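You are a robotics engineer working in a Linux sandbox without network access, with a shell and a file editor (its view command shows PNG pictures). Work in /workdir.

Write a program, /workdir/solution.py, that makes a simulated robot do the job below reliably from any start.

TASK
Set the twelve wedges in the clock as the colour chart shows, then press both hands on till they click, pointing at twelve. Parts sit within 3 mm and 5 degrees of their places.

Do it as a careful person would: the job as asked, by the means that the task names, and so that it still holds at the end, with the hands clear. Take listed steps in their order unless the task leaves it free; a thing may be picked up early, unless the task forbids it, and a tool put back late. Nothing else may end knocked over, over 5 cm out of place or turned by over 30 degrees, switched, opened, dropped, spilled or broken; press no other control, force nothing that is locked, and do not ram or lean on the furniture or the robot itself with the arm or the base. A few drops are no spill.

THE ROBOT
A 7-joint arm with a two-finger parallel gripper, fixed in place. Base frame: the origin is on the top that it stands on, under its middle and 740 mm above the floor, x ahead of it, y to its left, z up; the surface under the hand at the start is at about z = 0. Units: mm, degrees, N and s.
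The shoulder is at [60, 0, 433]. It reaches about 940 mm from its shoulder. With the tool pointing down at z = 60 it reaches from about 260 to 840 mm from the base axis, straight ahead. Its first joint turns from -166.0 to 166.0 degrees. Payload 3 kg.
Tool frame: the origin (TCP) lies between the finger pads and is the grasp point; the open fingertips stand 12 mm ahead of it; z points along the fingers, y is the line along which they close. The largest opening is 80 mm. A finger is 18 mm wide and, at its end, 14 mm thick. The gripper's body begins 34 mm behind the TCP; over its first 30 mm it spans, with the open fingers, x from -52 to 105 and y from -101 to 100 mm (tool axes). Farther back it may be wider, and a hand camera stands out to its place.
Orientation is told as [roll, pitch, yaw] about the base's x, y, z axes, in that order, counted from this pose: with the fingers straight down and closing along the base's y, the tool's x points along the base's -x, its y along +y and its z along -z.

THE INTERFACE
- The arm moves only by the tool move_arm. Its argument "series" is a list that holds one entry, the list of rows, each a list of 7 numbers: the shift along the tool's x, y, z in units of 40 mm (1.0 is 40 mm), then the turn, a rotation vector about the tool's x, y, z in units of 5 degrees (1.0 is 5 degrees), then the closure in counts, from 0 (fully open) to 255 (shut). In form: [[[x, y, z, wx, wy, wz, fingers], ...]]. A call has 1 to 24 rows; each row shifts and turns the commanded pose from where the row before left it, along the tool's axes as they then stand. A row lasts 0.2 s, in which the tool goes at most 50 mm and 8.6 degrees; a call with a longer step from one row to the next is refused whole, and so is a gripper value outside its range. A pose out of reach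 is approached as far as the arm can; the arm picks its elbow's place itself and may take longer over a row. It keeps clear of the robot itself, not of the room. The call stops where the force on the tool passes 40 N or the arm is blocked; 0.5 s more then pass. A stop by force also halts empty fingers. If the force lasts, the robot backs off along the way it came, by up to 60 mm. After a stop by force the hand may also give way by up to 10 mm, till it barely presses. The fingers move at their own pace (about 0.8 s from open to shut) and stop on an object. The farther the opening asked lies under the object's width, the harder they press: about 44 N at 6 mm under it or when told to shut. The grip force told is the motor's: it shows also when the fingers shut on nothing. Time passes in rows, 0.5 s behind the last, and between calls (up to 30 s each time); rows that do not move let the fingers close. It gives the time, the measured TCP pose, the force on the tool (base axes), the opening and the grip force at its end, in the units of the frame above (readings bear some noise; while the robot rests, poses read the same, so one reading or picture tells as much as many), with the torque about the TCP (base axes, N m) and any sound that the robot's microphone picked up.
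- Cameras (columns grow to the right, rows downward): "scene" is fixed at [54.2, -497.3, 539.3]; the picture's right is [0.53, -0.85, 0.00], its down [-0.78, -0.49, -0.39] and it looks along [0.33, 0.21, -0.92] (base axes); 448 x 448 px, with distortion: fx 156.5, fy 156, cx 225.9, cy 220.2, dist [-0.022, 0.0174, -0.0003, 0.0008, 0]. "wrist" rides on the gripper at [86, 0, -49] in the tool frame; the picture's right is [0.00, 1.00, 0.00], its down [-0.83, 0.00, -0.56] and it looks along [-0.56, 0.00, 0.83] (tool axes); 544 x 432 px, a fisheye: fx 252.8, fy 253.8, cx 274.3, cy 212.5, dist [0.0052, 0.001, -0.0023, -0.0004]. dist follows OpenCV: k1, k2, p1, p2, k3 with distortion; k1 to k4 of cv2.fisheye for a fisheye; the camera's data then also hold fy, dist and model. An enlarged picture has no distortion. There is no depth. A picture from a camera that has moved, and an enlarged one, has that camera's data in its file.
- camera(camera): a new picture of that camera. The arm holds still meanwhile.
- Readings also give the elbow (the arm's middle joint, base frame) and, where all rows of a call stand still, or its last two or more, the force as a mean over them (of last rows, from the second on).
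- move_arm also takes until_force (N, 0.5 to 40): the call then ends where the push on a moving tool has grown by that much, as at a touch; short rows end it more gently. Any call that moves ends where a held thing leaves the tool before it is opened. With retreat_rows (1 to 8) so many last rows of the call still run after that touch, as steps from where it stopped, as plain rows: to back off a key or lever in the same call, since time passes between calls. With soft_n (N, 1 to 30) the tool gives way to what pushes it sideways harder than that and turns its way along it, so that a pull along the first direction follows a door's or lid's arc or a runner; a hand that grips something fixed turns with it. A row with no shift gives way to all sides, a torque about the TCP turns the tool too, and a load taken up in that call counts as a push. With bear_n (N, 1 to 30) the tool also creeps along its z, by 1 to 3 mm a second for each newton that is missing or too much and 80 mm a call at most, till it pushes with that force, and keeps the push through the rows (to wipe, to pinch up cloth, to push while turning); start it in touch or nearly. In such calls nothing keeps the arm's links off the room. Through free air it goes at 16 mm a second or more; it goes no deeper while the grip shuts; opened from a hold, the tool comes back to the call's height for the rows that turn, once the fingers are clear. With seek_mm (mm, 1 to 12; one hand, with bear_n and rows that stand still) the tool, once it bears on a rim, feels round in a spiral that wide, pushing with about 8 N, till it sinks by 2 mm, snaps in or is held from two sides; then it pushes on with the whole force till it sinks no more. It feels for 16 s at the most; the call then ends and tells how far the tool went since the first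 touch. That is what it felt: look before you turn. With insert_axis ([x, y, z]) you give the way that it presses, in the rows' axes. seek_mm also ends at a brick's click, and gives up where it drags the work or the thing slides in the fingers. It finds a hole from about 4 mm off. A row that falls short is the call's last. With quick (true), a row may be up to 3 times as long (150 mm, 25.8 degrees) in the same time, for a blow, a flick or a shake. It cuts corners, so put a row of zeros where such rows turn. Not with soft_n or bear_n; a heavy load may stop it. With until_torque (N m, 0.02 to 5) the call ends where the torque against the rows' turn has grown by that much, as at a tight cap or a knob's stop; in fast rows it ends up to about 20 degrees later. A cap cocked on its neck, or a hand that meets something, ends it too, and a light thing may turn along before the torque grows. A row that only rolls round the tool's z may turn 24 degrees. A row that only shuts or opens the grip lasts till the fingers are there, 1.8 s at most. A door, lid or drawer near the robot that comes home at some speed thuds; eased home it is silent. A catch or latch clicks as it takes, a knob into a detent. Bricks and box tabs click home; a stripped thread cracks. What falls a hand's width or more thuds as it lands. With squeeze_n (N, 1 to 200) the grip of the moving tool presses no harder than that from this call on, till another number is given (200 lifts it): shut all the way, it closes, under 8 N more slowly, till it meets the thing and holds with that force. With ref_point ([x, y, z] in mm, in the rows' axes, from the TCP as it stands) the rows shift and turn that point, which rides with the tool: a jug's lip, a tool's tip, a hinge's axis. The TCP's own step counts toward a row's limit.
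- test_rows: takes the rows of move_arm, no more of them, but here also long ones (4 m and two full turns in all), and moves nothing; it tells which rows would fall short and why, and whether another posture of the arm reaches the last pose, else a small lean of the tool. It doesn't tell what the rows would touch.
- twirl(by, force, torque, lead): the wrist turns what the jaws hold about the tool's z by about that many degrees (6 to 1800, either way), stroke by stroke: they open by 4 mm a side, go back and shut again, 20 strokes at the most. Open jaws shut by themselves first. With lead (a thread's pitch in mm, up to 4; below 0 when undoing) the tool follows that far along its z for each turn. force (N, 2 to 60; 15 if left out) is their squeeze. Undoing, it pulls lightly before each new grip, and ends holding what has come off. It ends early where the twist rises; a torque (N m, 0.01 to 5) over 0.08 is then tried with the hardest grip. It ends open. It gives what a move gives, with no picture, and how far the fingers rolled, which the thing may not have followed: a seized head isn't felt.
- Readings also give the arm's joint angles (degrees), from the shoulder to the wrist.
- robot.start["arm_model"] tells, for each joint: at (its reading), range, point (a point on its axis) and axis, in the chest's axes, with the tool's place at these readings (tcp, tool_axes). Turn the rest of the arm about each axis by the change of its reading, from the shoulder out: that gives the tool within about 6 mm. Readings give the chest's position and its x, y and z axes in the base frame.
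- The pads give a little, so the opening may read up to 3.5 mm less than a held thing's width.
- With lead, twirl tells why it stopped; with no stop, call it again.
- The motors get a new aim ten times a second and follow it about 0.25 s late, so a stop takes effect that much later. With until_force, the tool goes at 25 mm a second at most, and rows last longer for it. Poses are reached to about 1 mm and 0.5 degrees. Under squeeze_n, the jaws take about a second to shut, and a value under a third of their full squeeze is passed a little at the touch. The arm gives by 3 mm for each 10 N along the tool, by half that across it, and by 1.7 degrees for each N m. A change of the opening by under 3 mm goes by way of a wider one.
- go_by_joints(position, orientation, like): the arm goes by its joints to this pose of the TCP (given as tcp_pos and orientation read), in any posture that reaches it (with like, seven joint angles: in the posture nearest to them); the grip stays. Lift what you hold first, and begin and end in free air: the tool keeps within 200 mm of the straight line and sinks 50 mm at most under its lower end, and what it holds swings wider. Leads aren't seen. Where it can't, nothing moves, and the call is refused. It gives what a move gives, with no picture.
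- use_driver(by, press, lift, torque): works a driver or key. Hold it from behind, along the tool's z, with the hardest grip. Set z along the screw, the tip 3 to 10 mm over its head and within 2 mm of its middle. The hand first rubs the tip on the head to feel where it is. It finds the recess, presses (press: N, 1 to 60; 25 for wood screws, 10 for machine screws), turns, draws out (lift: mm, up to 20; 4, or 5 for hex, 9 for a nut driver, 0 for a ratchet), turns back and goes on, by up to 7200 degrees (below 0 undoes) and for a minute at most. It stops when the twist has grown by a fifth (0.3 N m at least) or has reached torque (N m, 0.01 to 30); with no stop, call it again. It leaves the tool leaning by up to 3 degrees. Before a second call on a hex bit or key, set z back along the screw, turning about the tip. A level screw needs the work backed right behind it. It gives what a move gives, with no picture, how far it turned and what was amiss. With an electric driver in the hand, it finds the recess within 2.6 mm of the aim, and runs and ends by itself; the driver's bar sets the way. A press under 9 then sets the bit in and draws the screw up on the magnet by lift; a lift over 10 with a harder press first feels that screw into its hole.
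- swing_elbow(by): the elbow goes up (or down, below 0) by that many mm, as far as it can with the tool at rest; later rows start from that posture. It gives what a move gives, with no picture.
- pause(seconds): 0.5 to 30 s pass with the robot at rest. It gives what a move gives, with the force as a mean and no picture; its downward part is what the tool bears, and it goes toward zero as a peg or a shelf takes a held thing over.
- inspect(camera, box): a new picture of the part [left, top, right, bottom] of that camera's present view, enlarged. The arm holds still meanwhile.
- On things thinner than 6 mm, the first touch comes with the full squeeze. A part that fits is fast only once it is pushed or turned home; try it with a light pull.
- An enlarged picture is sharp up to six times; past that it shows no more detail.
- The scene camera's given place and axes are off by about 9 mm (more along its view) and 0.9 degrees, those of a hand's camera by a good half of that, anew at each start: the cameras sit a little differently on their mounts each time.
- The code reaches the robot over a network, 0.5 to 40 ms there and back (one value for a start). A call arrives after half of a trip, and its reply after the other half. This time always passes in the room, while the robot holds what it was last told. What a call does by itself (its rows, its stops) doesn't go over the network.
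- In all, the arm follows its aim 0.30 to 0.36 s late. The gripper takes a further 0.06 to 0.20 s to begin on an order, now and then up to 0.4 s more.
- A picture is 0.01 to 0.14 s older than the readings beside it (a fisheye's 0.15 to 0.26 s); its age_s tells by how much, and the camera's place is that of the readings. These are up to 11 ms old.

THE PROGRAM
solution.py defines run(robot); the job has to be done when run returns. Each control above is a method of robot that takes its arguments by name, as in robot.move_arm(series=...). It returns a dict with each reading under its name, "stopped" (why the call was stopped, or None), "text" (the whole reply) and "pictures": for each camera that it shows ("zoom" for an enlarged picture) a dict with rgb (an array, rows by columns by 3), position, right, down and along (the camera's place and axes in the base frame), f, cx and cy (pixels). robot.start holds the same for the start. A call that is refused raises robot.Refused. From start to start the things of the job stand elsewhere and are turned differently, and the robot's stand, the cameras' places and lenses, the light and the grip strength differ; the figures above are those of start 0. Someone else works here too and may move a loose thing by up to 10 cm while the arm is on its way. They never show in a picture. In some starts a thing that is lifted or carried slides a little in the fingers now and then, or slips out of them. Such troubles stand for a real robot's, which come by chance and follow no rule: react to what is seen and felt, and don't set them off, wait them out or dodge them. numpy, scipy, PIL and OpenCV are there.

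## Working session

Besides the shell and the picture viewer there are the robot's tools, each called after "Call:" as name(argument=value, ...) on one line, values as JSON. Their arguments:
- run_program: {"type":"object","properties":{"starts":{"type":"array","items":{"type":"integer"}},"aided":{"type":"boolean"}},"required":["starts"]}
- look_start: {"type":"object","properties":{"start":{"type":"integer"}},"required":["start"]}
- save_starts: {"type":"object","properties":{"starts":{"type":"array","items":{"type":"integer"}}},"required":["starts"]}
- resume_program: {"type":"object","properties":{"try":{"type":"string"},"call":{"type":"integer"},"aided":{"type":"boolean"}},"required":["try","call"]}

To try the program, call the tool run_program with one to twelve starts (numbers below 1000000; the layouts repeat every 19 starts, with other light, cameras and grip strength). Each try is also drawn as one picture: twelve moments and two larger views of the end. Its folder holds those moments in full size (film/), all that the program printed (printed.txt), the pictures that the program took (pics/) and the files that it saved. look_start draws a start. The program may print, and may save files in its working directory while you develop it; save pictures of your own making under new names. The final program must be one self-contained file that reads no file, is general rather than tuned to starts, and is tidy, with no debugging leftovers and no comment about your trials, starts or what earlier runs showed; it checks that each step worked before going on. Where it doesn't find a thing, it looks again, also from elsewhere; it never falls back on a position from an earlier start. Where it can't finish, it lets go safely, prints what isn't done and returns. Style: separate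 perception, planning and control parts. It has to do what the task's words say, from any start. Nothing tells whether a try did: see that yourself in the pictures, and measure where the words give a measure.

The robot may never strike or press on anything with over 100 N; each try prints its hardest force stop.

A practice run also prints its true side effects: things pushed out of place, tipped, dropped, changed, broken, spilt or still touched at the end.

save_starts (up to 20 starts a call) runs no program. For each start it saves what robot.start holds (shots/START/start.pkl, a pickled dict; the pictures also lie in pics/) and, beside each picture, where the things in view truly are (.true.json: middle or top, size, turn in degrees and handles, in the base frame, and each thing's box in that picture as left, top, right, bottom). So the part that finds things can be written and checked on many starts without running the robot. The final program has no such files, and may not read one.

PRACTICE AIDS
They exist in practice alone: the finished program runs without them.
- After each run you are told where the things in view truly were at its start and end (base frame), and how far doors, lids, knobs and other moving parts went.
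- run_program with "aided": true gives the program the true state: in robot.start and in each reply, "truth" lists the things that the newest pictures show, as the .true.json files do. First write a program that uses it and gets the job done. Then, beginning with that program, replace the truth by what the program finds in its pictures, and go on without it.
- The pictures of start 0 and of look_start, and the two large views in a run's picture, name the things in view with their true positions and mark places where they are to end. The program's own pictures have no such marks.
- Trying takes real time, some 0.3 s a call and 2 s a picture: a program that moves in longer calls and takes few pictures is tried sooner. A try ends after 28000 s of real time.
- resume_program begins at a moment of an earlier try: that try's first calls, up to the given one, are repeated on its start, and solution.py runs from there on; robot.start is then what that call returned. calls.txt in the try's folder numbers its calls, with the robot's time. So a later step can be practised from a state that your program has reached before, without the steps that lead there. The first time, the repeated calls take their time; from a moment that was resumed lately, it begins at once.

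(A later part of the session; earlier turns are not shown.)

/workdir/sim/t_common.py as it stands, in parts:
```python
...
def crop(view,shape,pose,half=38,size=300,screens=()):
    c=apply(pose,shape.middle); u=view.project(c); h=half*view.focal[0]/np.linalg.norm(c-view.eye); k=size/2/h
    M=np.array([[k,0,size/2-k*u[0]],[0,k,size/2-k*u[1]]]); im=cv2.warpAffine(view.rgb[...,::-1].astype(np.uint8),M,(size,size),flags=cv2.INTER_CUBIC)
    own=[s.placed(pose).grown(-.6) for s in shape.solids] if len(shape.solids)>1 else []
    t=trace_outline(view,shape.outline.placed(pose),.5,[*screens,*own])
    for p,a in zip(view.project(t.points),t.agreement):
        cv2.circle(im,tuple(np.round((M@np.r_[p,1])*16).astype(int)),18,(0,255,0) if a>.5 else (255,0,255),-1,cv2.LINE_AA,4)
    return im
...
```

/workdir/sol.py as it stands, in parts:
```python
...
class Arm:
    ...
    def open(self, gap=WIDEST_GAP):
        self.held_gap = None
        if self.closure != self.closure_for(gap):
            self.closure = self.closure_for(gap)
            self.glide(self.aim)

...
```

Call:
run_program(starts=[121,122,123,124,125,126,127,128,129,130,131,132], aided=false)

```text
start 121: the program ran to its end; ended at 625 s after 389 calls; force stops 0; side effects: none; picture: runs/040_start121/film.png
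truly, at the start (base frame, mm): clock dial middle [370.0, 34.0, 25.0], turned 142.0 degrees; yellow wedge middle [146.0, -160.0, 19.0], turned 177.0 degrees; orange wedge middle [514.0, 189.0, 19.0], turned -130.0 degrees; red wedge middle [208.0, -321.0, 19.0], turned -21.0 degrees; pink wedge middle [648.0, 198.0, 19.0], turned -126.0 degrees; purple wedge middle [693.0, 340.0, 11.0], turned 121.0 degrees; blue wedge middle [328.0, -212.0, 19.0], turned 137.0 degrees; teal wedge middle [576.0, 110.0, 19.0], turned -21.0 degrees; green wedge middle [199.0, -95.0, 19.0], turned -112.0 degrees; brown wedge middle [562.0, 237.0, 19.0], turned -142.0 degrees; black wedge middle [271.0, -261.0, 19.0], turned 73.0 degrees; grey wedge middle [750.0, 262.0, 11.0], turned 46.0 degrees; white wedge middle [69.0, -262.0, 11.0], turned 107.0 degrees; hour hand middle [723.0, 139.0, 14.0], turned 143.0 degrees; minute hand middle [501.0, -357.0, 7.0], turned -13.0 degrees; wedge board middle [226.0, -219.0, 4.0], turned -135.0 degrees
truly, at the end (base frame, mm): clock dial middle [370.0, 34.0, 25.0], turned 142.0 degrees; yellow wedge middle [319.0, -32.0, 31.0], turned 142.0 degrees; orange wedge middle [290.0, 7.0, 31.0], turned 113.0 degrees; red wedge middle [285.0, 55.0, 31.0], turned 82.0 degrees; pink wedge middle [303.0, 99.0, 31.0], turned 52.0 degrees; purple wedge middle [342.0, 128.0, 31.0], turned 22.0 degrees; blue wedge middle [389.0, 134.0, 31.0], turned -8.0 degrees; teal wedge middle [433.0, 116.0, 31.0], turned -38.0 degrees; green wedge middle [462.0, 77.0, 31.0], turned -68.0 degrees; brown wedge middle [468.0, 29.0, 31.0], turned -98.0 degrees; black wedge middle [450.0, -15.0, 31.0], turned -128.0 degrees; grey wedge middle [412.0, -44.0, 31.0],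 turned -158.0 degrees; white wedge middle [363.0, -50.0, 31.0], turned 172.0 degrees; hour hand middle [368.0, 31.0, 35.0], turned 142.0 degrees; minute hand middle [364.0, 26.0, 49.0], turned 143.0 degrees; wedge board middle [622.0, 177.0, 4.0], turned -135.0 degrees
Done: all parts sit within 0.8 mm and 1.2 degrees of their places, both hands pressed on.

start 122: the program ran to its end; ended at 914 s after 537 calls; force stops 0; side effects: none; picture: runs/040_start122/film.png
truly, at the start (base frame, mm): clock dial middle [325.0, 185.0, 25.0], turned -90.0 degrees; yellow wedge middle [192.0, -163.0, 17.0], turned 100.0 degrees; orange wedge middle [230.0, 397.0, 19.0], turned -85.0 degrees; red wedge middle [304.0, -231.0, 16.0], turned 8.0 degrees; pink wedge middle [310.0, 465.0, 19.0], turned -93.0 degrees; purple wedge middle [390.0, 647.0, 11.0], turned -174.0 degrees; blue wedge middle [305.0, 4.0, 17.0], turned -154.0 degrees; teal wedge middle [307.0, 347.0, 16.0], turned -173.0 degrees; green wedge middle [239.0, -14.0, 19.0], turned 174.0 degrees; brown wedge middle [252.0, 482.0, 19.0], turned -90.0 degrees; black wedge middle [287.0, -125.0, 19.0], turned 143.0 degrees; grey wedge middle [418.0, 546.0, 19.0], turned 75.0 degrees; white wedge middle [198.0, -289.0, 11.0], turned 74.0 degrees; hour hand middle [443.0, 389.0, 13.0], turned 145.0 degrees; minute hand middle [429.0, -118.0, 15.0], turned 83.0 degrees; wedge board middle [324.0, -110.0, 4.0], turned -90.0 degrees
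truly, at the end (base frame, mm): clock dial middle [325.0, 186.0, 25.0], turned -91.0 degrees; yellow wedge middle [408.0, 185.0, 31.0], turned -91.0 degrees; orange wedge middle [395.0, 139.0, 31.0], turned -121.0 degrees; red wedge middle [361.0, 105.0, 31.0], turned -150.0 degrees; pink wedge middle [313.0, 93.0, 31.0], turned 180.0 degrees; purple wedge middle [268.0, 106.0, 31.0], turned 149.0 degrees; blue wedge middle [234.0, 140.0, 31.0], turned 119.0 degrees; teal wedge middle [222.0, 188.0, 31.0], turned 89.0 degrees; green wedge middle [235.0, 233.0, 31.0], turned 59.0 degrees; brown wedge middle [270.0, 267.0, 31.0], turned 29.0 degrees; black wedge middle [316.0, 279.0, 31.0], turned -1.0 degrees; grey wedge middle [363.0, 266.0, 31.0], turned -30.0 degrees; white wedge middle [396.0, 232.0, 31.0], turned -61.0 degrees; hour hand middle [329.0, 186.0, 35.0], turned -91.0 degrees; minute hand middle [335.0, 186.0, 49.0], turned -90.0 degrees; wedge board middle [315.0, 465.0, 4.0], turned -90.0 degrees
Done: all parts sit within 0.8 mm and 0.5 degrees of their places, both hands pressed on.

start 123: the program ran to its end; ended at 681 s after 428 calls; force stops 0; side effects: none; picture: runs/040_start123/film.png
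truly, at the start (base frame, mm): clock dial middle [356.0, -85.0, 25.0], turned -131.0 degrees; yellow wedge middle [132.0, -213.0, 19.0], turned 72.0 degrees; orange wedge middle [446.0, 139.0, 19.0], turned -138.0 degrees; red wedge middle [87.0, -441.0, 11.0], turned 86.0 degrees; pink wedge middle [548.0, 116.0, 19.0], turned -147.0 degrees; purple wedge middle [556.0, 204.0, 19.0], turned -58.0 degrees; blue wedge middle [199.0, -241.0, 19.0], turned -138.0 degrees; teal wedge middle [494.0, 75.0, 19.0], turned -145.0 degrees; green wedge middle [178.0, -167.0, 19.0], turned -146.0 degrees; brown wedge middle [500.0, 180.0, 19.0], turned -150.0 degrees; black wedge middle [150.0, -289.0, 19.0], turned -128.0 degrees; grey wedge middle [667.0, 157.0, 15.0], turned -157.0 degrees; white wedge middle [26.0, -323.0, 17.0], turned 128.0 degrees; hour hand middle [649.0, 20.0, 14.0], turned -119.0 degrees; minute hand middle [265.0, -348.0, 22.0], turned 28.0 degrees; colour chart middle [681.0, -160.0, 133.0], turned -136.0 degrees
truly, at the end (base frame, mm): clock dial middle [356.0, -86.0, 25.0], turned -131.0 degrees; yellow wedge middle [419.0, -140.0, 31.0], turned -131.0 degrees; orange wedge middle [379.0, -167.0, 31.0], turned -161.0 degrees; red wedge middle [331.0, -171.0, 31.0], turned 169.0 degrees; pink wedge middle [288.0, -150.0, 31.0], turned 139.0 degrees; purple wedge middle [261.0, -110.0, 31.0], turned 109.0 degrees; blue wedge middle [258.0, -62.0, 31.0], turned 79.0 degrees; teal wedge middle [279.0, -19.0, 31.0], turned 49.0 degrees; green wedge middle [318.0, 9.0, 31.0], turned 19.0 degrees; brown wedge middle [366.0, 12.0, 31.0], turned -11.0 degrees; black wedge middle [409.0, -9.0, 31.0], turned -41.0 degrees; grey wedge middle [436.0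, -49.0, 31.0], turned -71.0 degrees; white wedge middle [440.0, -97.0, 31.0], turned -101.0 degrees; hour hand middle [359.0, -88.0, 35.0], turned -131.0 degrees; minute hand middle [364.0, -93.0, 49.0], turned -131.0 degrees; wedge board middle [551.0, 112.0, 4.0], turned -143.0 degrees
Done: all parts sit within 0.6 mm and 0.9 degrees of their places, both hands pressed on.

start 124: the program ran to its end; ended at 798 s after 465 calls; force stops 0; side effects: none; picture: runs/040_start124/film.png
truly, at the start (base frame, mm): clock dial middle [247.0, -200.0, 25.0], turned 92.0 degrees; yellow wedge middle [124.0, -523.0, 11.0], turned -56.0 degrees; orange wedge middle [230.0, -3.0, 19.0], turned -85.0 degrees; red wedge middle [261.0, -665.0, 11.0], turned -157.0 degrees; pink wedge middle [295.0, 123.0, 19.0], turned 64.0 degrees; purple wedge middle [249.0, 244.0, 11.0], turned -168.0 degrees; blue wedge middle [310.0, -427.0, 19.0], turned -92.0 degrees; teal wedge middle [381.0, -9.0, 19.0], turned 146.0 degrees; green wedge middle [171.0, -431.0, 15.0], turned -80.0 degrees; brown wedge middle [221.0, 126.0, 19.0], turned -11.0 degrees; black wedge middle [310.0, -495.0, 19.0], turned -82.0 degrees; grey wedge middle [391.0, 207.0, 11.0], turned -82.0 degrees; white wedge middle [149.0, -609.0, 11.0], turned -123.0 degrees; hour hand middle [418.0, 85.0, 14.0], turned -169.0 degrees; minute hand middle [405.0, -472.0, 15.0], turned 61.0 degrees
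truly, at the end (base frame, mm): clock dial middle [249.0, -199.0, 25.0], turned 92.0 degrees; yellow wedge middle [165.0, -203.0, 31.0], turned 92.0 degrees; orange wedge middle [177.0, -156.0, 31.0], turned 62.0 degrees; red wedge middle [209.0, -120.0, 31.0], turned 33.0 degrees; pink wedge middle [254.0, -106.0, 31.0], turned 2.0 degrees; purple wedge middle [302.0, -116.0, 31.0], turned -28.0 degrees; blue wedge middle [338.0, -149.0, 31.0], turned -57.0 degrees; teal wedge middle [352.0, -195.0, 31.0], turned -87.0 degrees; green wedge middle [341.0, -242.0, 31.0], turned -118.0 degrees; brown wedge middle [309.0, -277.0, 31.0], turned -148.0 degrees; black wedge middle [263.0, -292.0, 31.0], turned -178.0 degrees; grey wedge middle [216.0, -281.0, 31.0], turned 152.0 degrees; white wedge middle [181.0, -249.0, 31.0], turned 123.0 degrees; hour hand middle [245.0, -200.0, 35.0], turned 93.0 degrees; minute hand middle [238.0, -200.0, 49.0], turned 92.0 degrees; wedge board middle [315.0, -495.0, 4.0], turned -90.0 degrees
Done: all parts sit within 0.6 mm and 0.9 degrees of their places, both hands pressed on.

start 125: the program ran to its end; ended at 809 s after 460 calls; force stops 0; side effects: none; picture: runs/040_start125/film.png
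truly, at the start (base frame, mm): clock dial middle [499.0, -81.0, 25.0], turned -41.0 degrees; yellow wedge middle [575.0, -396.0, 11.0], turned -5.0 degrees; orange wedge middle [306.0, 19.0, 19.0], turned -40.0 degrees; red wedge middle [794.0, -387.0, 11.0], turned 46.0 degrees; pink wedge middle [315.0, 124.0, 19.0], turned -48.0 degrees; purple wedge middle [173.0, 152.0, 16.0], turned -118.0 degrees; blue wedge middle [689.0, -167.0, 18.0], turned 51.0 degrees; teal wedge middle [359.0, 57.0, 19.0], turned 125.0 degrees; green wedge middle [547.0, -322.0, 11.0], turned 41.0 degrees; brown wedge middle [258.0, 67.0, 19.0], turned -52.0 degrees; black wedge middle [757.0, -216.0, 19.0], turned -172.0 degrees; grey wedge middle [295.0, 204.0, 19.0], turned 18.0 degrees; white wedge middle [489.0, -428.0, 11.0], turned 42.0 degrees; hour hand middle [425.0, 217.0, 11.0], turned -72.0 degrees; minute hand middle [861.0, -210.0, 15.0], turned -32.0 degrees; colour chart middle [576.0, 265.0, 133.0], turned -44.0 degrees
truly, at the end (base frame, mm): clock dial middle [499.0, -80.0, 25.0], turned -41.0 degrees; yellow wedge middle [553.0, -17.0, 31.0], turned -40.0 degrees; orange wedge middle [580.0, -56.0, 31.0], turned -71.0 degrees; red wedge middle [584.0, -105.0, 31.0], turned -100.0 degrees; pink wedge middle [563.0, -148.0, 31.0], turned -130.0 degrees; purple wedge middle [523.0, -176.0, 31.0], turned -160.0 degrees; blue wedge middle [475.0, -179.0, 31.0], turned 170.0 degrees; teal wedge middle [432.0, -158.0, 31.0], turned 139.0 degrees; green wedge middle [405.0, -118.0, 31.0], turned 109.0 degrees; brown wedge middle [401.0, -70.0, 31.0], turned 79.0 degrees; black wedge middle [422.0, -27.0, 31.0], turned 50.0 degrees; grey wedge middle [462.0, 0.0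, 31.0], turned 19.0 degrees; white wedge middle [509.0, 4.0, 31.0], turned -10.0 degrees; hour hand middle [501.0, -77.0, 35.0], turned -41.0 degrees; minute hand middle [506.0, -72.0, 49.0], turned -40.0 degrees; wedge board middle [318.0, 127.0, 4.0], turned -45.0 degrees
Done: all parts sit within 0.5 mm and 0.9 degrees of their places, both hands pressed on.

start 126: the program ran to its end; ended at 801 s after 488 calls; force stops 0; side effects: none; picture: runs/040_start126/film.png
truly, at the start (base frame, mm): clock dial middle [270.0, 182.0, 25.0], turned 86.0 degrees; yellow wedge middle [172.0, -143.0, 16.0], turned -58.0 degrees; orange wedge middle [225.0, 400.0, 19.0], turned 105.0 degrees; red wedge middle [341.0, -260.0, 11.0], turned -11.0 degrees; pink wedge middle [308.0, 514.0, 19.0], turned -15.0 degrees; purple wedge middle [236.0, 591.0, 19.0], turned -20.0 degrees; blue wedge middle [310.0, -18.0, 19.0], turned -93.0 degrees; teal wedge middle [301.0, 410.0, 19.0], turned -102.0 degrees; green wedge middle [178.0, -36.0, 16.0], turned -83.0 degrees; brown wedge middle [232.0, 523.0, 19.0], turned 131.0 degrees; black wedge middle [293.0, -100.0, 19.0], turned 70.0 degrees; grey wedge middle [309.0, 599.0, 17.0], turned 24.0 degrees; white wedge middle [150.0, -246.0, 11.0], turned 49.0 degrees; hour hand middle [423.0, 429.0, 14.0], turned -36.0 degrees; minute hand middle [383.0, -115.0, 15.0], turned -52.0 degrees; wedge board middle [314.0, -86.0, 4.0], turned -91.0 degrees
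truly, at the end (base frame, mm): clock dial middle [269.0, 182.0, 25.0], turned 86.0 degrees; yellow wedge middle [186.0, 187.0, 31.0], turned 86.0 degrees; orange wedge middle [202.0, 233.0, 31.0], turned 56.0 degrees; red wedge middle [238.0, 265.0, 31.0], turned 27.0 degrees; pink wedge middle [286.0, 274.0, 31.0], turned -4.0 degrees; purple wedge middle [331.0, 258.0, 31.0], turned -34.0 degrees; blue wedge middle [363.0, 222.0, 31.0], turned -64.0 degrees; teal wedge middle [372.0, 175.0, 31.0], turned -94.0 degrees; green wedge middle [356.0, 129.0, 31.0], turned -125.0 degrees; brown wedge middle [320.0, 98.0, 31.0], turned -154.0 degrees; black wedge middle [273.0, 88.0, 31.0], turned 176.0 degrees; grey wedge middle [227.0, 104.0, 31.0], turned 146.0 degrees; white wedge middle [196.0, 140.0, 31.0], turned 116.0 degrees; hour hand middle [266.0, 182.0, 35.0], turned 86.0 degrees; minute hand middle [259.0, 182.0, 49.0], turned 86.0 degrees; wedge board middle [314.0, -86.0, 4.0], turned -91.0 degrees
Done: all parts sit within 0.7 mm and 1.2 degrees of their places, both hands pressed on.

start 127: the program ran to its end; ended at 713 s after 400 calls; force stops 0; side effects: none; picture: runs/040_start127/film.png
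truly, at the start (base frame, mm): clock dial middle [265.0, -210.0, 25.0], turned 89.0 degrees; yellow wedge middle [321.0, -564.0, 19.0], turned 97.0 degrees; orange wedge middle [255.0, -1.0, 19.0], turned -2.0 degrees; red wedge middle [374.0, -656.0, 11.0], turned -62.0 degrees; pink wedge middle [330.0, 61.0, 19.0], turned 78.0 degrees; purple wedge middle [370.0, 258.0, 11.0], turned -172.0 degrees; blue wedge middle [339.0, -380.0, 16.0], turned -112.0 degrees; teal wedge middle [353.0, -13.0, 19.0], turned 90.0 degrees; green wedge middle [247.0, -425.0, 19.0], turned -98.0 degrees; brown wedge middle [251.0, 102.0, 19.0], turned -17.0 degrees; black wedge middle [356.0, -478.0, 19.0], turned 139.0 degrees; grey wedge middle [385.0, 195.0, 11.0], turned 97.0 degrees; white wedge middle [123.0, -589.0, 11.0], turned -145.0 degrees; hour hand middle [409.0, 118.0, 14.0], turned 16.0 degrees; minute hand middle [425.0, -562.0, 15.0], turned -178.0 degrees; wedge board middle [331.0, -494.0, 4.0], turned -91.0 degrees
truly, at the end (base frame, mm): clock dial middle [265.0, -210.0, 25.0], turned 89.0 degrees; yellow wedge middle [182.0, -208.0, 31.0], turned 88.0 degrees; orange wedge middle [195.0, -162.0, 31.0], turned 58.0 degrees; red wedge middle [230.0, -128.0, 31.0], turned 29.0 degrees; pink wedge middle [278.0, -117.0, 31.0], turned -1.0 degrees; purple wedge middle [324.0, -130.0, 31.0], turned -31.0 degrees; blue wedge middle [357.0, -165.0, 31.0], turned -62.0 degrees; teal wedge middle [368.0, -212.0, 31.0], turned -92.0 degrees; green wedge middle [354.0, -258.0, 31.0], turned -121.0 degrees; brown wedge middle [320.0, -291.0, 31.0], turned -152.0 degrees; black wedge middle [273.0, -303.0, 31.0], turned 179.0 degrees; grey wedge middle [227.0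, -289.0, 31.0], turned 149.0 degrees; white wedge middle [193.0, -254.0, 31.0], turned 119.0 degrees; hour hand middle [261.0, -210.0, 35.0], turned 89.0 degrees; minute hand middle [255.0, -209.0, 49.0], turned 89.0 degrees; wedge board middle [317.0, 66.0, 4.0], turned -89.0 degrees
Done: all parts sit within 0.7 mm and 1.1 degrees of their places, both hands pressed on.

start 128: the program ran to its end; ended at 986 s after 570 calls; force stops 0; side effects: none; picture: runs/040_start128/film.png
truly, at the start (base frame, mm): clock dial middle [306.0, 179.0, 25.0], turned -94.0 degrees; yellow wedge middle [169.0, -116.0, 14.0], turned -174.0 degrees; orange wedge middle [230.0, 397.0, 19.0], turned -85.0 degrees; red wedge middle [426.0, -252.0, 11.0], turned 138.0 degrees; pink wedge middle [310.0, 465.0, 19.0], turned -93.0 degrees; purple wedge middle [226.0, 619.0, 11.0], turned -119.0 degrees; blue wedge middle [301.0, -2.0, 19.0], turned 9.0 degrees; teal wedge middle [364.0, 349.0, 15.0], turned 80.0 degrees; green wedge middle [167.0, -20.0, 14.0], turned -87.0 degrees; brown wedge middle [230.0, 465.0, 19.0], turned -97.0 degrees; black wedge middle [321.0, -105.0, 19.0], turned 42.0 degrees; grey wedge middle [290.0, 597.0, 11.0], turned 4.0 degrees; white wedge middle [83.0, -228.0, 11.0], turned -15.0 degrees; hour hand middle [418.0, 494.0, 14.0], turned 177.0 degrees; minute hand middle [396.0, -166.0, 15.0], turned 130.0 degrees; colour chart middle [576.0, 383.0, 133.0], turned -91.0 degrees
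truly, at the end (base frame, mm): clock dial middle [306.0, 177.0, 25.0], turned -93.0 degrees; yellow wedge middle [389.0, 173.0, 31.0], turned -93.0 degrees; orange wedge middle [374.0, 127.0, 31.0], turned -123.0 degrees; red wedge middle [338.0, 94.0, 31.0], turned -153.0 degrees; pink wedge middle [291.0, 85.0, 31.0], turned 177.0 degrees; purple wedge middle [245.0, 99.0, 31.0], turned 147.0 degrees; blue wedge middle [213.0, 135.0, 31.0], turned 117.0 degrees; teal wedge middle [203.0, 183.0, 31.0], turned 87.0 degrees; green wedge middle [218.0, 228.0, 31.0], turned 57.0 degrees; brown wedge middle [254.0, 260.0, 31.0], turned 27.0 degrees; black wedge middle [301.0, 270.0, 31.0], turned -4.0 degrees; grey wedge middle [347.0, 255.0, 31.0], turned -33.0 degrees; white wedge middle [379.0, 220.0, 31.0], turned -63.0 degrees; hour hand middle [310.0, 177.0, 35.0], turned -93.0 degrees; minute hand middle [316.0, 177.0, 49.0], turned -93.0 degrees; wedge board middle [315.0, -95.0, 4.0], turned -90.0 degrees
Done: all parts sit within 0.7 mm and 0.6 degrees of their places, both hands pressed on.

start 129: the program ran to its end; ended at 733 s after 421 calls; force stops 0; side effects: none; picture: runs/040_start129/film.png
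truly, at the start (base frame, mm): clock dial middle [320.0, 189.0, 25.0], turned -93.0 degrees; yellow wedge middle [216.0, -110.0, 19.0], turned 3.0 degrees; orange wedge middle [229.0, 431.0, 19.0], turned 95.0 degrees; red wedge middle [425.0, -263.0, 11.0], turned -143.0 degrees; pink wedge middle [290.0, 518.0, 19.0], turned -119.0 degrees; purple wedge middle [137.0, 620.0, 11.0], turned -171.0 degrees; blue wedge middle [282.0, -45.0, 19.0], turned -92.0 degrees; teal wedge middle [339.0, 407.0, 19.0], turned 68.0 degrees; green wedge middle [219.0, -7.0, 19.0], turned 138.0 degrees; brown wedge middle [211.0, 509.0, 19.0], turned 62.0 degrees; black wedge middle [288.0, -149.0, 19.0], turned 135.0 degrees; grey wedge middle [357.0, 538.0, 19.0], turned -21.0 degrees; white wedge middle [184.0, -202.0, 19.0], turned -131.0 degrees; hour hand middle [418.0, 502.0, 14.0], turned 165.0 degrees; minute hand middle [387.0, -105.0, 15.0], turned 142.0 degrees; colour chart middle [583.0, 390.0, 133.0], turned -89.0 degrees
truly, at the end (base frame, mm): clock dial middle [319.0, 190.0, 25.0], turned -93.0 degrees; yellow wedge middle [402.0, 186.0, 31.0], turned -93.0 degrees; orange wedge middle [387.0, 140.0, 31.0], turned -123.0 degrees; red wedge middle [351.0, 108.0, 31.0], turned -153.0 degrees; pink wedge middle [304.0, 98.0, 31.0], turned 177.0 degrees; purple wedge middle [258.0, 113.0, 31.0], turned 147.0 degrees; blue wedge middle [226.0, 149.0, 31.0], turned 118.0 degrees; teal wedge middle [216.0, 196.0, 31.0], turned 87.0 degrees; green wedge middle [232.0, 242.0, 31.0], turned 57.0 degrees; brown wedge middle [267.0, 274.0, 31.0], turned 27.0 degrees; black wedge middle [314.0, 284.0, 31.0], turned -4.0 degrees; grey wedge middle [360.0, 269.0, 31.0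], turned -33.0 degrees; white wedge middle [392.0, 233.0, 31.0], turned -63.0 degrees; hour hand middle [323.0, 190.0, 35.0], turned -93.0 degrees; minute hand middle [329.0, 190.0, 49.0], turned -93.0 degrees; wedge board middle [303.0, 475.0, 4.0], turned -87.0 degrees
Done: all parts sit within 0.6 mm and 0.8 degrees of their places, both hands pressed on.

start 130: the program ran to its end; ended at 754 s after 430 calls; force stops 0; side effects: none; picture: runs/040_start130/film.png
truly, at the start (base frame, mm): clock dial middle [324.0, 192.0, 25.0], turned -90.0 degrees; yellow wedge middle [207.0, -139.0, 19.0], turned -61.0 degrees; orange wedge middle [209.0, 392.0, 19.0], turned -90.0 degrees; red wedge middle [308.0, -220.0, 15.0], turned 27.0 degrees; pink wedge middle [295.0, 453.0, 19.0], turned -98.0 degrees; purple wedge middle [220.0, 528.0, 19.0], turned -102.0 degrees; blue wedge middle [349.0, 1.0, 19.0], turned -109.0 degrees; teal wedge middle [289.0, 385.0, 19.0], turned -96.0 degrees; green wedge middle [190.0, 3.0, 19.0], turned -151.0 degrees; brown wedge middle [215.0, 460.0, 19.0], turned -102.0 degrees; black wedge middle [310.0, -95.0, 19.0], turned -82.0 degrees; grey wedge middle [256.0, 645.0, 11.0], turned -141.0 degrees; white wedge middle [226.0, -247.0, 11.0], turned -101.0 degrees; hour hand middle [346.0, 394.0, 14.0], turned 166.0 degrees; minute hand middle [533.0, -120.0, 7.0], turned -127.0 degrees; wedge board middle [300.0, 453.0, 4.0], turned -95.0 degrees
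truly, at the end (base frame, mm): clock dial middle [325.0, 192.0, 25.0], turned -90.0 degrees; yellow wedge middle [408.0, 191.0, 31.0], turned -90.0 degrees; orange wedge middle [396.0, 145.0, 31.0], turned -120.0 degrees; red wedge middle [361.0, 111.0, 31.0], turned -150.0 degrees; pink wedge middle [314.0, 98.0, 31.0], turned 180.0 degrees; purple wedge middle [268.0, 112.0, 31.0], turned 150.0 degrees; blue wedge middle [235.0, 145.0, 31.0], turned 120.0 degrees; teal wedge middle [222.0, 192.0, 31.0], turned 89.0 degrees; green wedge middle [234.0, 238.0, 31.0], turned 60.0 degrees; brown wedge middle [268.0, 272.0, 31.0], turned 30.0 degrees; black wedge middle [315.0, 284.0, 31.0], turned -1.0 degrees; grey wedge middle [362.0, 272.0, 31.0], turned -30.0 degrees; white wedge middle [396.0, 238.0, 31.0], turned -61.0 degrees; hour hand middle [329.0, 192.0, 35.0], turned -90.0 degrees; minute hand middle [335.0, 192.0, 49.0], turned -90.0 degrees; wedge board middle [315.0, -95.0, 4.0], turned -90.0 degrees
Done: all parts sit within 0.8 mm and 0.8 degrees of their places, both hands pressed on.

start 131: the program ran to its end; ended at 873 s after 543 calls; force stops 0; side effects: none; picture: runs/040_start131/film.png
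truly, at the start (base frame, mm): clock dial middle [297.0, -422.0, 25.0], turned -99.0 degrees; yellow wedge middle [241.0, -701.0, 19.0], turned -91.0 degrees; orange wedge middle [254.0, -201.0, 19.0], turned -117.0 degrees; red wedge middle [325.0, -798.0, 19.0], turned 11.0 degrees; pink wedge middle [307.0, -134.0, 19.0], turned -93.0 degrees; purple wedge middle [270.0, 31.0, 11.0], turned -64.0 degrees; blue wedge middle [328.0, -643.0, 19.0], turned -98.0 degrees; teal wedge middle [357.0, -213.0, 19.0], turned -156.0 degrees; green wedge middle [137.0, -636.0, 11.0], turned 71.0 degrees; brown wedge middle [227.0, -135.0, 19.0], turned -97.0 degrees; black wedge middle [336.0, -708.0, 19.0], turned 2.0 degrees; grey wedge middle [345.0, -14.0, 16.0], turned -128.0 degrees; white wedge middle [131.0, -714.0, 11.0], turned 65.0 degrees; hour hand middle [411.0, -106.0, 14.0], turned -7.0 degrees; minute hand middle [422.0, -714.0, 15.0], turned -111.0 degrees
truly, at the end (base frame, mm): clock dial middle [296.0, -421.0, 25.0], turned -99.0 degrees; yellow wedge middle [378.0, -434.0, 31.0], turned -99.0 degrees; orange wedge middle [358.0, -478.0, 31.0], turned -129.0 degrees; red wedge middle [319.0, -506.0, 31.0], turned -159.0 degrees; pink wedge middle [271.0, -511.0, 31.0], turned 171.0 degrees; purple wedge middle [227.0, -492.0, 31.0], turned 141.0 degrees; blue wedge middle [199.0, -453.0, 31.0], turned 111.0 degrees; teal wedge middle [194.0, -405.0, 31.0], turned 81.0 degrees; green wedge middle [214.0, -361.0, 31.0], turned 51.0 degrees; brown wedge middle [253.0, -333.0, 31.0], turned 21.0 degrees; black wedge middle [300.0, -327.0, 31.0], turned -9.0 degrees; grey wedge middle [344.0, -347.0, 31.0], turned -40.0 degrees; white wedge middle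 [373.0, -386.0, 31.0], turned -69.0 degrees; hour hand middle [299.0, -422.0, 35.0], turned -100.0 degrees; minute hand middle [306.0, -423.0, 49.0], turned -99.0 degrees; colour chart middle [584.0, -263.0, 133.0], turned -93.0 degrees
Done: all parts sit within 0.9 mm and 0.7 degrees of their places, both hands pressed on.

start 132: the program ran to its end; ended at 762 s after 449 calls; force stops 0; side effects: none; picture: runs/040_start132/film.png
truly, at the start (base frame, mm): clock dial middle [313.0, 174.0, 25.0], turned -90.0 degrees; yellow wedge middle [178.0, -80.0, 16.0], turned -66.0 degrees; orange wedge middle [225.0, 396.0, 19.0], turned -83.0 degrees; red wedge middle [334.0, -243.0, 11.0], turned -12.0 degrees; pink wedge middle [303.0, 427.0, 19.0], turned -158.0 degrees; purple wedge middle [255.0, 614.0, 11.0], turned 83.0 degrees; blue wedge middle [382.0, -16.0, 19.0], turned 162.0 degrees; teal wedge middle [317.0, 355.0, 18.0], turned 164.0 degrees; green wedge middle [247.0, -27.0, 19.0], turned -22.0 degrees; brown wedge middle [225.0, 509.0, 19.0], turned 7.0 degrees; black wedge middle [315.0, -128.0, 19.0], turned 151.0 degrees; grey wedge middle [355.0, 601.0, 11.0], turned 163.0 degrees; white wedge middle [220.0, -242.0, 11.0], turned -99.0 degrees; hour hand middle [412.0, 536.0, 14.0], turned -127.0 degrees; minute hand middle [405.0, -112.0, 15.0], turned -22.0 degrees; colour chart middle [578.0, 451.0, 133.0], turned -94.0 degrees
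truly, at the end (base frame, mm): clock dial middle [312.0, 174.0, 25.0], turned -90.0 degrees; yellow wedge middle [395.0, 174.0, 31.0], turned -90.0 degrees; orange wedge middle [383.0, 127.0, 31.0], turned -120.0 degrees; red wedge middle [349.0, 93.0, 31.0], turned -150.0 degrees; pink wedge middle [302.0, 81.0, 31.0], turned -180.0 degrees; purple wedge middle [256.0, 93.0, 31.0], turned 149.0 degrees; blue wedge middle [222.0, 127.0, 31.0], turned 120.0 degrees; teal wedge middle [210.0, 174.0, 31.0], turned 90.0 degrees; green wedge middle [222.0, 221.0, 31.0], turned 60.0 degrees; brown wedge middle [256.0, 255.0, 31.0], turned 30.0 degrees; black wedge middle [303.0, 267.0, 31.0], turned 0.0 degrees; grey wedge middle [349.0, 254.0, 31.0], turned -30.0 degrees; white wedge middle [384.0, 220.0, 31.0], turned -60.0 degrees; hour hand middle [316.0, 174.0, 35.0], turned -90.0 degrees; minute hand middle [323.0, 174.0, 49.0], turned -90.0 degrees; wedge board middle [315.0, -95.0, 4.0], turned -90.0 degrees
Done: all parts sit within 0.7 mm and 0.5 degrees of their places, both hands pressed on.
```

```bash
cd /workdir && ls runs/040_start128 runs/040_start128/film | head -40; cat runs/040_start1*/printed.txt | sort | uniq -c | sort -rn | head -20; cmp solution.py solution_040.py && echo same
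```

```text
runs/040_start128:
calls.txt
film
film.png
pics
printed.txt
solution.py

runs/040_start128/film:
00_0s.png
01_38s.png
02_71s.png
03_118s.png
04_174s.png
05_243s.png
06_307s.png
07_430s.png
08_595s.png
09_778s.png
10_868s.png
11_986s.png
      2 Done: all parts sit within 0.6 mm and 0.9 degrees of their places, both hands pressed on.
      1 Done: all parts sit within 0.9 mm and 0.7 degrees of their places, both hands pressed on.
      1 Done: all parts sit within 0.8 mm and 1.2 degrees of their places, both hands pressed on.
      1 Done: all parts sit within 0.8 mm and 0.8 degrees of their places, both hands pressed on.
      1 Done: all parts sit within 0.8 mm and 0.5 degrees of their places, both hands pressed on.
      1 Done: all parts sit within 0.7 mm and 1.2 degrees of their places, both hands pressed on.
      1 Done: all parts sit within 0.7 mm and 1.1 degrees of their places, both hands pressed on.
      1 Done: all parts sit within 0.7 mm and 0.6 degrees of their places, both hands pressed on.
      1 Done: all parts sit within 0.7 mm and 0.5 degrees of their places, both hands pressed on.
      1 Done: all parts sit within 0.6 mm and 0.8 degrees of their places, both hands pressed on.
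      1 Done: all parts sit within 0.5 mm and 0.9 degrees of their places, both hands pressed on.
same
```

View /workdir/runs/040_start128/film.png

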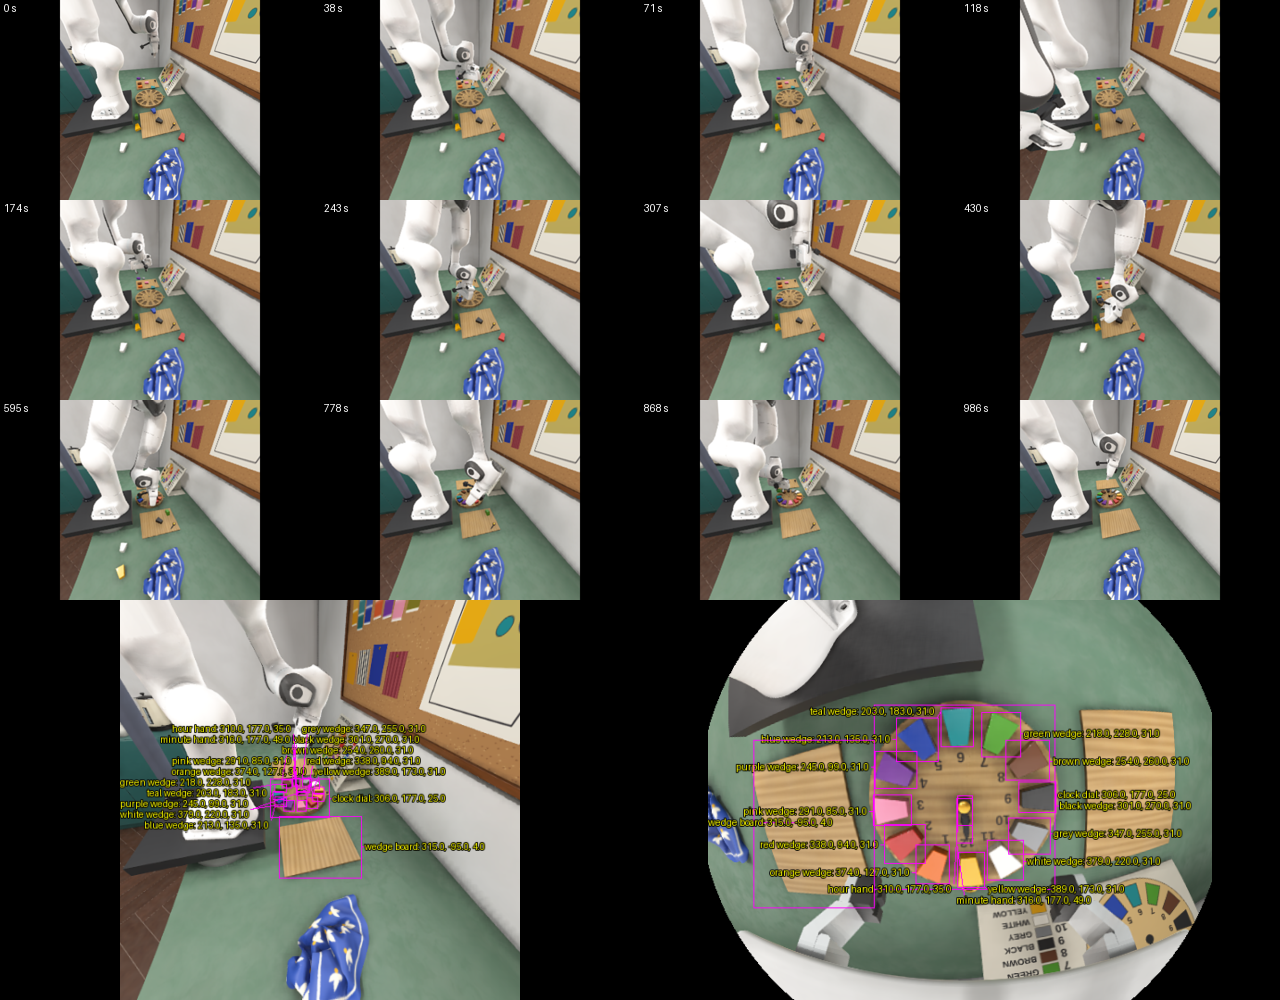

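```bash
cd /workdir && cat > t_040.py <<'E'
import numpy as np
# dial x,y,yaw ; wedges 12,1..11 x,y,z,yaw ; hour ; minute  (true end places as reported)
D={
121:"370 34 142|319 -32 142|290 7 113|285 55 82|303 99 52|342 128 22|389 134 -8|433 116 -38|462 77 -68|468 29 -98|450 -15 -128|412 -44 -158|363 -50 172|368 31 142|364 26 143",
122:"325 186 -91|408 185 -91|395 139 -121|361 105 -150|313 93 180|268 106 149|234 140 119|222 188 89|235 233 59|270 267 29|316 279 -1|363 266 -30|396 232 -61|329 186 -91|335 186 -90",
123:"356 -86 -131|419 -140 -131|379 -167 -161|331 -171 169|288 -150 139|261 -110 109|258 -62 79|279 -19 49|318 9 19|366 12 -11|409 -9 -41|436 -49 -71|440 -97 -101|359 -88 -131|364 -93 -131",
124:"249 -199 92|165 -203 92|177 -156 62|209 -120 33|254 -106 2|302 -116 -28|338 -149 -57|352 -195 -87|341 -242 -118|309 -277 -148|263 -292 -178|216 -281 152|181 -249 123|245 -200 93|238 -200 92",
125:"499 -80 -41|553 -17 -40|580 -56 -71|584 -105 -100|563 -148 -130|523 -176 -160|475 -179 170|432 -158 139|405 -118 109|401 -70 79|422 -27 50|462 0 19|509 4 -10|501 -77 -41|506 -72 -40",
126:"269 182 86|186 187 86|202 233 56|238 265 27|286 274 -4|331 258 -34|363 222 -64|372 175 -94|356 129 -125|320 98 -154|273 88 176|227 104 146|196 140 116|266 182 86|259 182 86",
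127:"265 -210 89|182 -208 88|195 -162 58|230 -128 29|278 -117 -1|324 -130 -31|357 -165 -62|368 -212 -92|354 -258 -121|320 -291 -152|273 -303 179|227 -289 149|193 -254 119|261 -210 89|255 -209 89",
128:"306 177 -93|389 173 -93|374 127 -123|338 94 -153|291 85 177|245 99 147|213 135 117|203 183 87|218 228 57|254 260 27|301 270 -4|347 255 -33|379 220 -63|310 177 -93|316 177 -93",
129:"319 190 -93|402 186 -93|387 140 -123|351 108 -153|304 98 177|258 113 147|226 149 118|216 196 87|232 242 57|267 274 27|314 284 -4|360 269 -33|392 233 -63|323 190 -93|329 190 -93",
130:"325 192 -90|408 191 -90|396 145 -120|361 111 -150|314 98 180|268 112 150|235 145 120|222 192 89|234 238 60|268 272 30|315 284 -1|362 272 -30|396 238 -61|329 192 -90|335 192 -90",
131:"296 -421 -99|378 -434 -99|358 -478 -129|319 -506 -159|271 -511 171|227 -492 141|199 -453 111|194 -405 81|214 -361 51|253 -333 21|300 -327 -9|344 -347 -40|373 -386 -69|299 -422 -100|306 -423 -99",
132:"312 174 -90|395 174 -90|383 127 -120|349 93 -150|302 81 -180|256 93 149|222 127 120|210 174 90|222 221 60|256 255 30|303 267 0|349 254 -30|384 220 -60|316 174 -90|323 174 -90"}
u=lambda a:np.array([np.cos(np.radians(a+90)),np.sin(np.radians(a+90))])
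for s,t in D.items():
    r=np.array([x.split() for x in t.split('|')],float); d=r[0]; c=d[:2]-10*u(d[2])
    want=[(*(c+93*u(d[2]-30*h)),d[2]-30*h) for h in range(12)]+[(*(c+13.5*u(d[2])),d[2]),(*(c+20*u(d[2])),d[2])]
    e=r[1:]-want; print(s,'worst mm %.1f deg %.0f'%(np.hypot(e[:,0],e[:,1]).max(),np.abs((e[:,2]+180)%360-180).max()))
E
python t_040.py; for r in runs/037_* runs/038_* runs/039_*; do echo -n "$r: "; grep -o "heard:[^']*" $r/trace.txt | grep -o "snap\|click\|pop\|thud" | tr '\n' ' '; echo; done
```

```text
121 worst mm 1.1 deg 1
122 worst mm 1.1 deg 1
123 worst mm 0.9 deg 0
124 worst mm 1.8 deg 1
125 worst mm 1.3 deg 1
126 worst mm 0.8 deg 1
127 worst mm 1.4 deg 1
128 worst mm 0.7 deg 1
129 worst mm 1.3 deg 1
130 worst mm 1.4 deg 1
131 worst mm 0.9 deg 1
132 worst mm 1.5 deg 1
runs/037_start109: snap snap 
runs/037_start111: snap snap 
runs/037_start112: snap snap 
runs/037_start113: snap snap 
runs/037_start114: snap snap 
runs/037_start115: snap snap 
runs/037_start116: snap snap 
runs/037_start117: snap snap 
runs/037_start118: snap snap 
runs/037_start119: snap snap 
runs/037_start120: snap snap 
runs/037_start99: snap snap 
runs/038_start99: snap snap pop snap pop snap 
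runs/039_start99: snap snap 
```

```bash
cd /workdir && python - <<'E'
from PIL import Image
W=Image.new('RGB',(4*400,3*320))
for i,s in enumerate(range(121,133)):
    im=Image.open(f'runs/040_start{s}/film.png').convert('RGB').crop((708,600,1212,1000)).resize((400,318))
    W.paste(im,(i%4*400,i//4*320))
W.save('v/ends040.png')
E
ls runs/040_start121/pics | tail -4
```

```text
431_zoom.json
431_zoom.png
434_zoom.json
434_zoom.png
```

View /workdir/v/ends040.png

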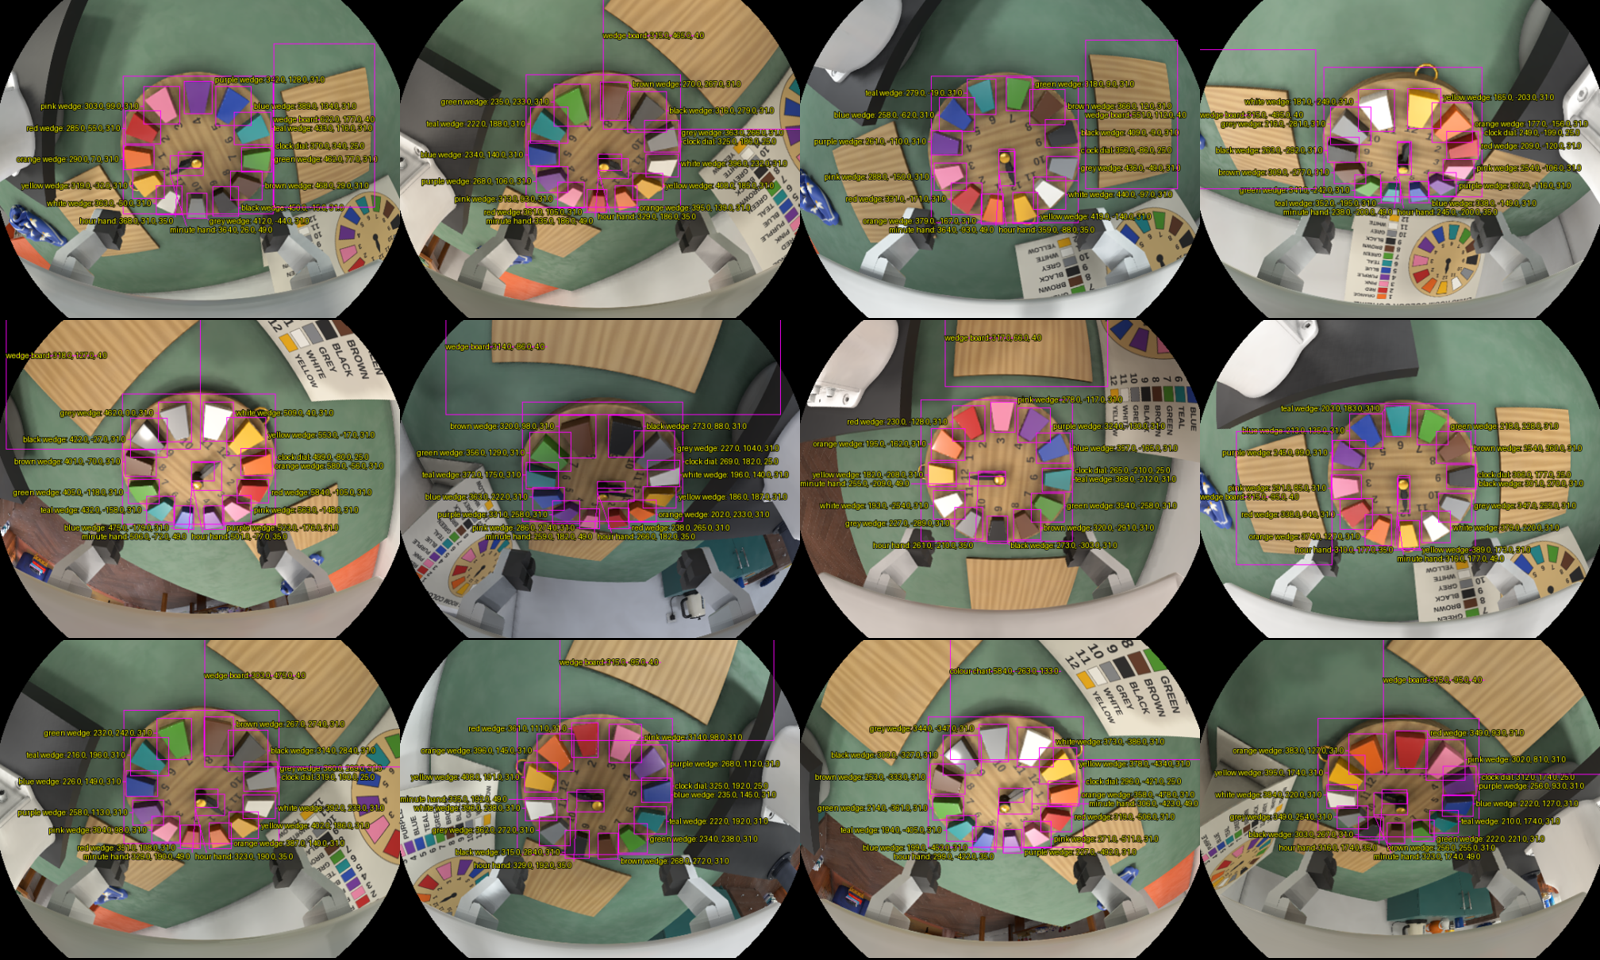

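```bash
cd /workdir && grep -n -B8 -A8 "pop" runs/038_start99/trace.txt | cut -c1-220 | head -70; cmp solution.py runs/040_start121/solution.py && echo identical; cat runs/040_start1*/printed.txt | grep -c -i slip
```

```text
227- 429  1068   708   <fit_resting Fit(0.85,79) d[ 0.34  0.58  0.   -0.   -0.    0.13] z-0.0
228- 431  1072   712   <shut True gap 16.8 for 18.0
229- 432  1074   714   <pick_up True
230- 435  1078   720   <fit_held Fit(0.85,54) d[-0.01  0.02  0.19 -0.2  -0.05  0.15]
231- 435  1078   720   <fit_dial Fit(0.86,37) d[ 1.02  0.25 -0.   -0.05]
232- 438  1083   727   <lower_into err[0.55 0.05 3.41] rot[-0.   -0.05  0.09] lean0
233- 439  1086   730   ~move_arm  ['heard: snap'] [201.1, 308.6, 58.1] F[-3.8, 0.0, 6.9]
234- 440  1087   733   <settle True h0.3
235: 441  1090   735   ~move_arm  ['heard: pop'] [201.3, 308.4, 57.8] F[-0.1, -0.2, -0.7]
236- 444  1093   738   <fit_dial Fit(0.78,37) d[ 0.37 -0.58  0.   -0.06]
237- 444  1093   738 >look_for_lost [201.3 308.4  47. ]
238- 444  1093   738 >examine [201.3 308.4  47. ] 190
239- 453  1105   751   <fit_dial Fit(0.90,277) d[ 0.37 -0.4   0.    0.08]
240- 453  1105   755   <find_parts 
241- 453  1105   755   <sort_out loose 1 fitted 13
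242- 453  1105   755 >search 
243- 453  1105   755   <check_seated minute hand fitted=False [-0.43  0.12  0.    0.    0.   -3.3 ]
244- 453  1105   756   <next_step minute hand seat=True cost 7
245- 453  1105   756 >pick_up minute hand Pick(w18 open38 lean0 at[201. 308.  56.])
246- 457  1115   763   <fit_resting Fit(0.70,69) d[-0.05 -0.29  0.    0.   -0.    0.35] z41.0
247- 459  1120   768   ~move_arm  ['heard: snap'] [201.6, 308.7, 55.5] F[0.3, 1.5, 0.7]
248- 459  1120   768   <shut True gap 17.2 for 18.0
249: 460  1122   772   ~move_arm  ['heard: pop'] [201.7, 308.5, 121.2] F[-1.2, 0.2, -0.5]
250- 460  1122   772   <pick_up True
251- 463  1124   778   <fit_held Fit(0.86,38) d[ 0.1  -0.11 -1.51  0.61  1.02  3.11]
252- 463  1124   778   <fit_dial Fit(0.83,35) d[ 0.12 -0.25  0.    0.05]
253- 466  1130   785   <lower_into err[-0.56  0.19  4.31] rot[ 0.28 -0.27  0.21] lean1
254- 467  1132   789   ~move_arm  ['heard: snap'] [201.6, 308.4, 55.5] F[-2.0, -2.9, 7.1]
255- 468  1134   793   <settle True h1.4
256- 472  1138   798   <fit_dial Fit(0.83,34) d[ 0.38 -0.44  0.   -0.  ]
257- 472  1138   798   <check_seated minute hand fitted=True [ 0.41  0.22  0.02  0.01 -0.02  0.62]
identical
0
```

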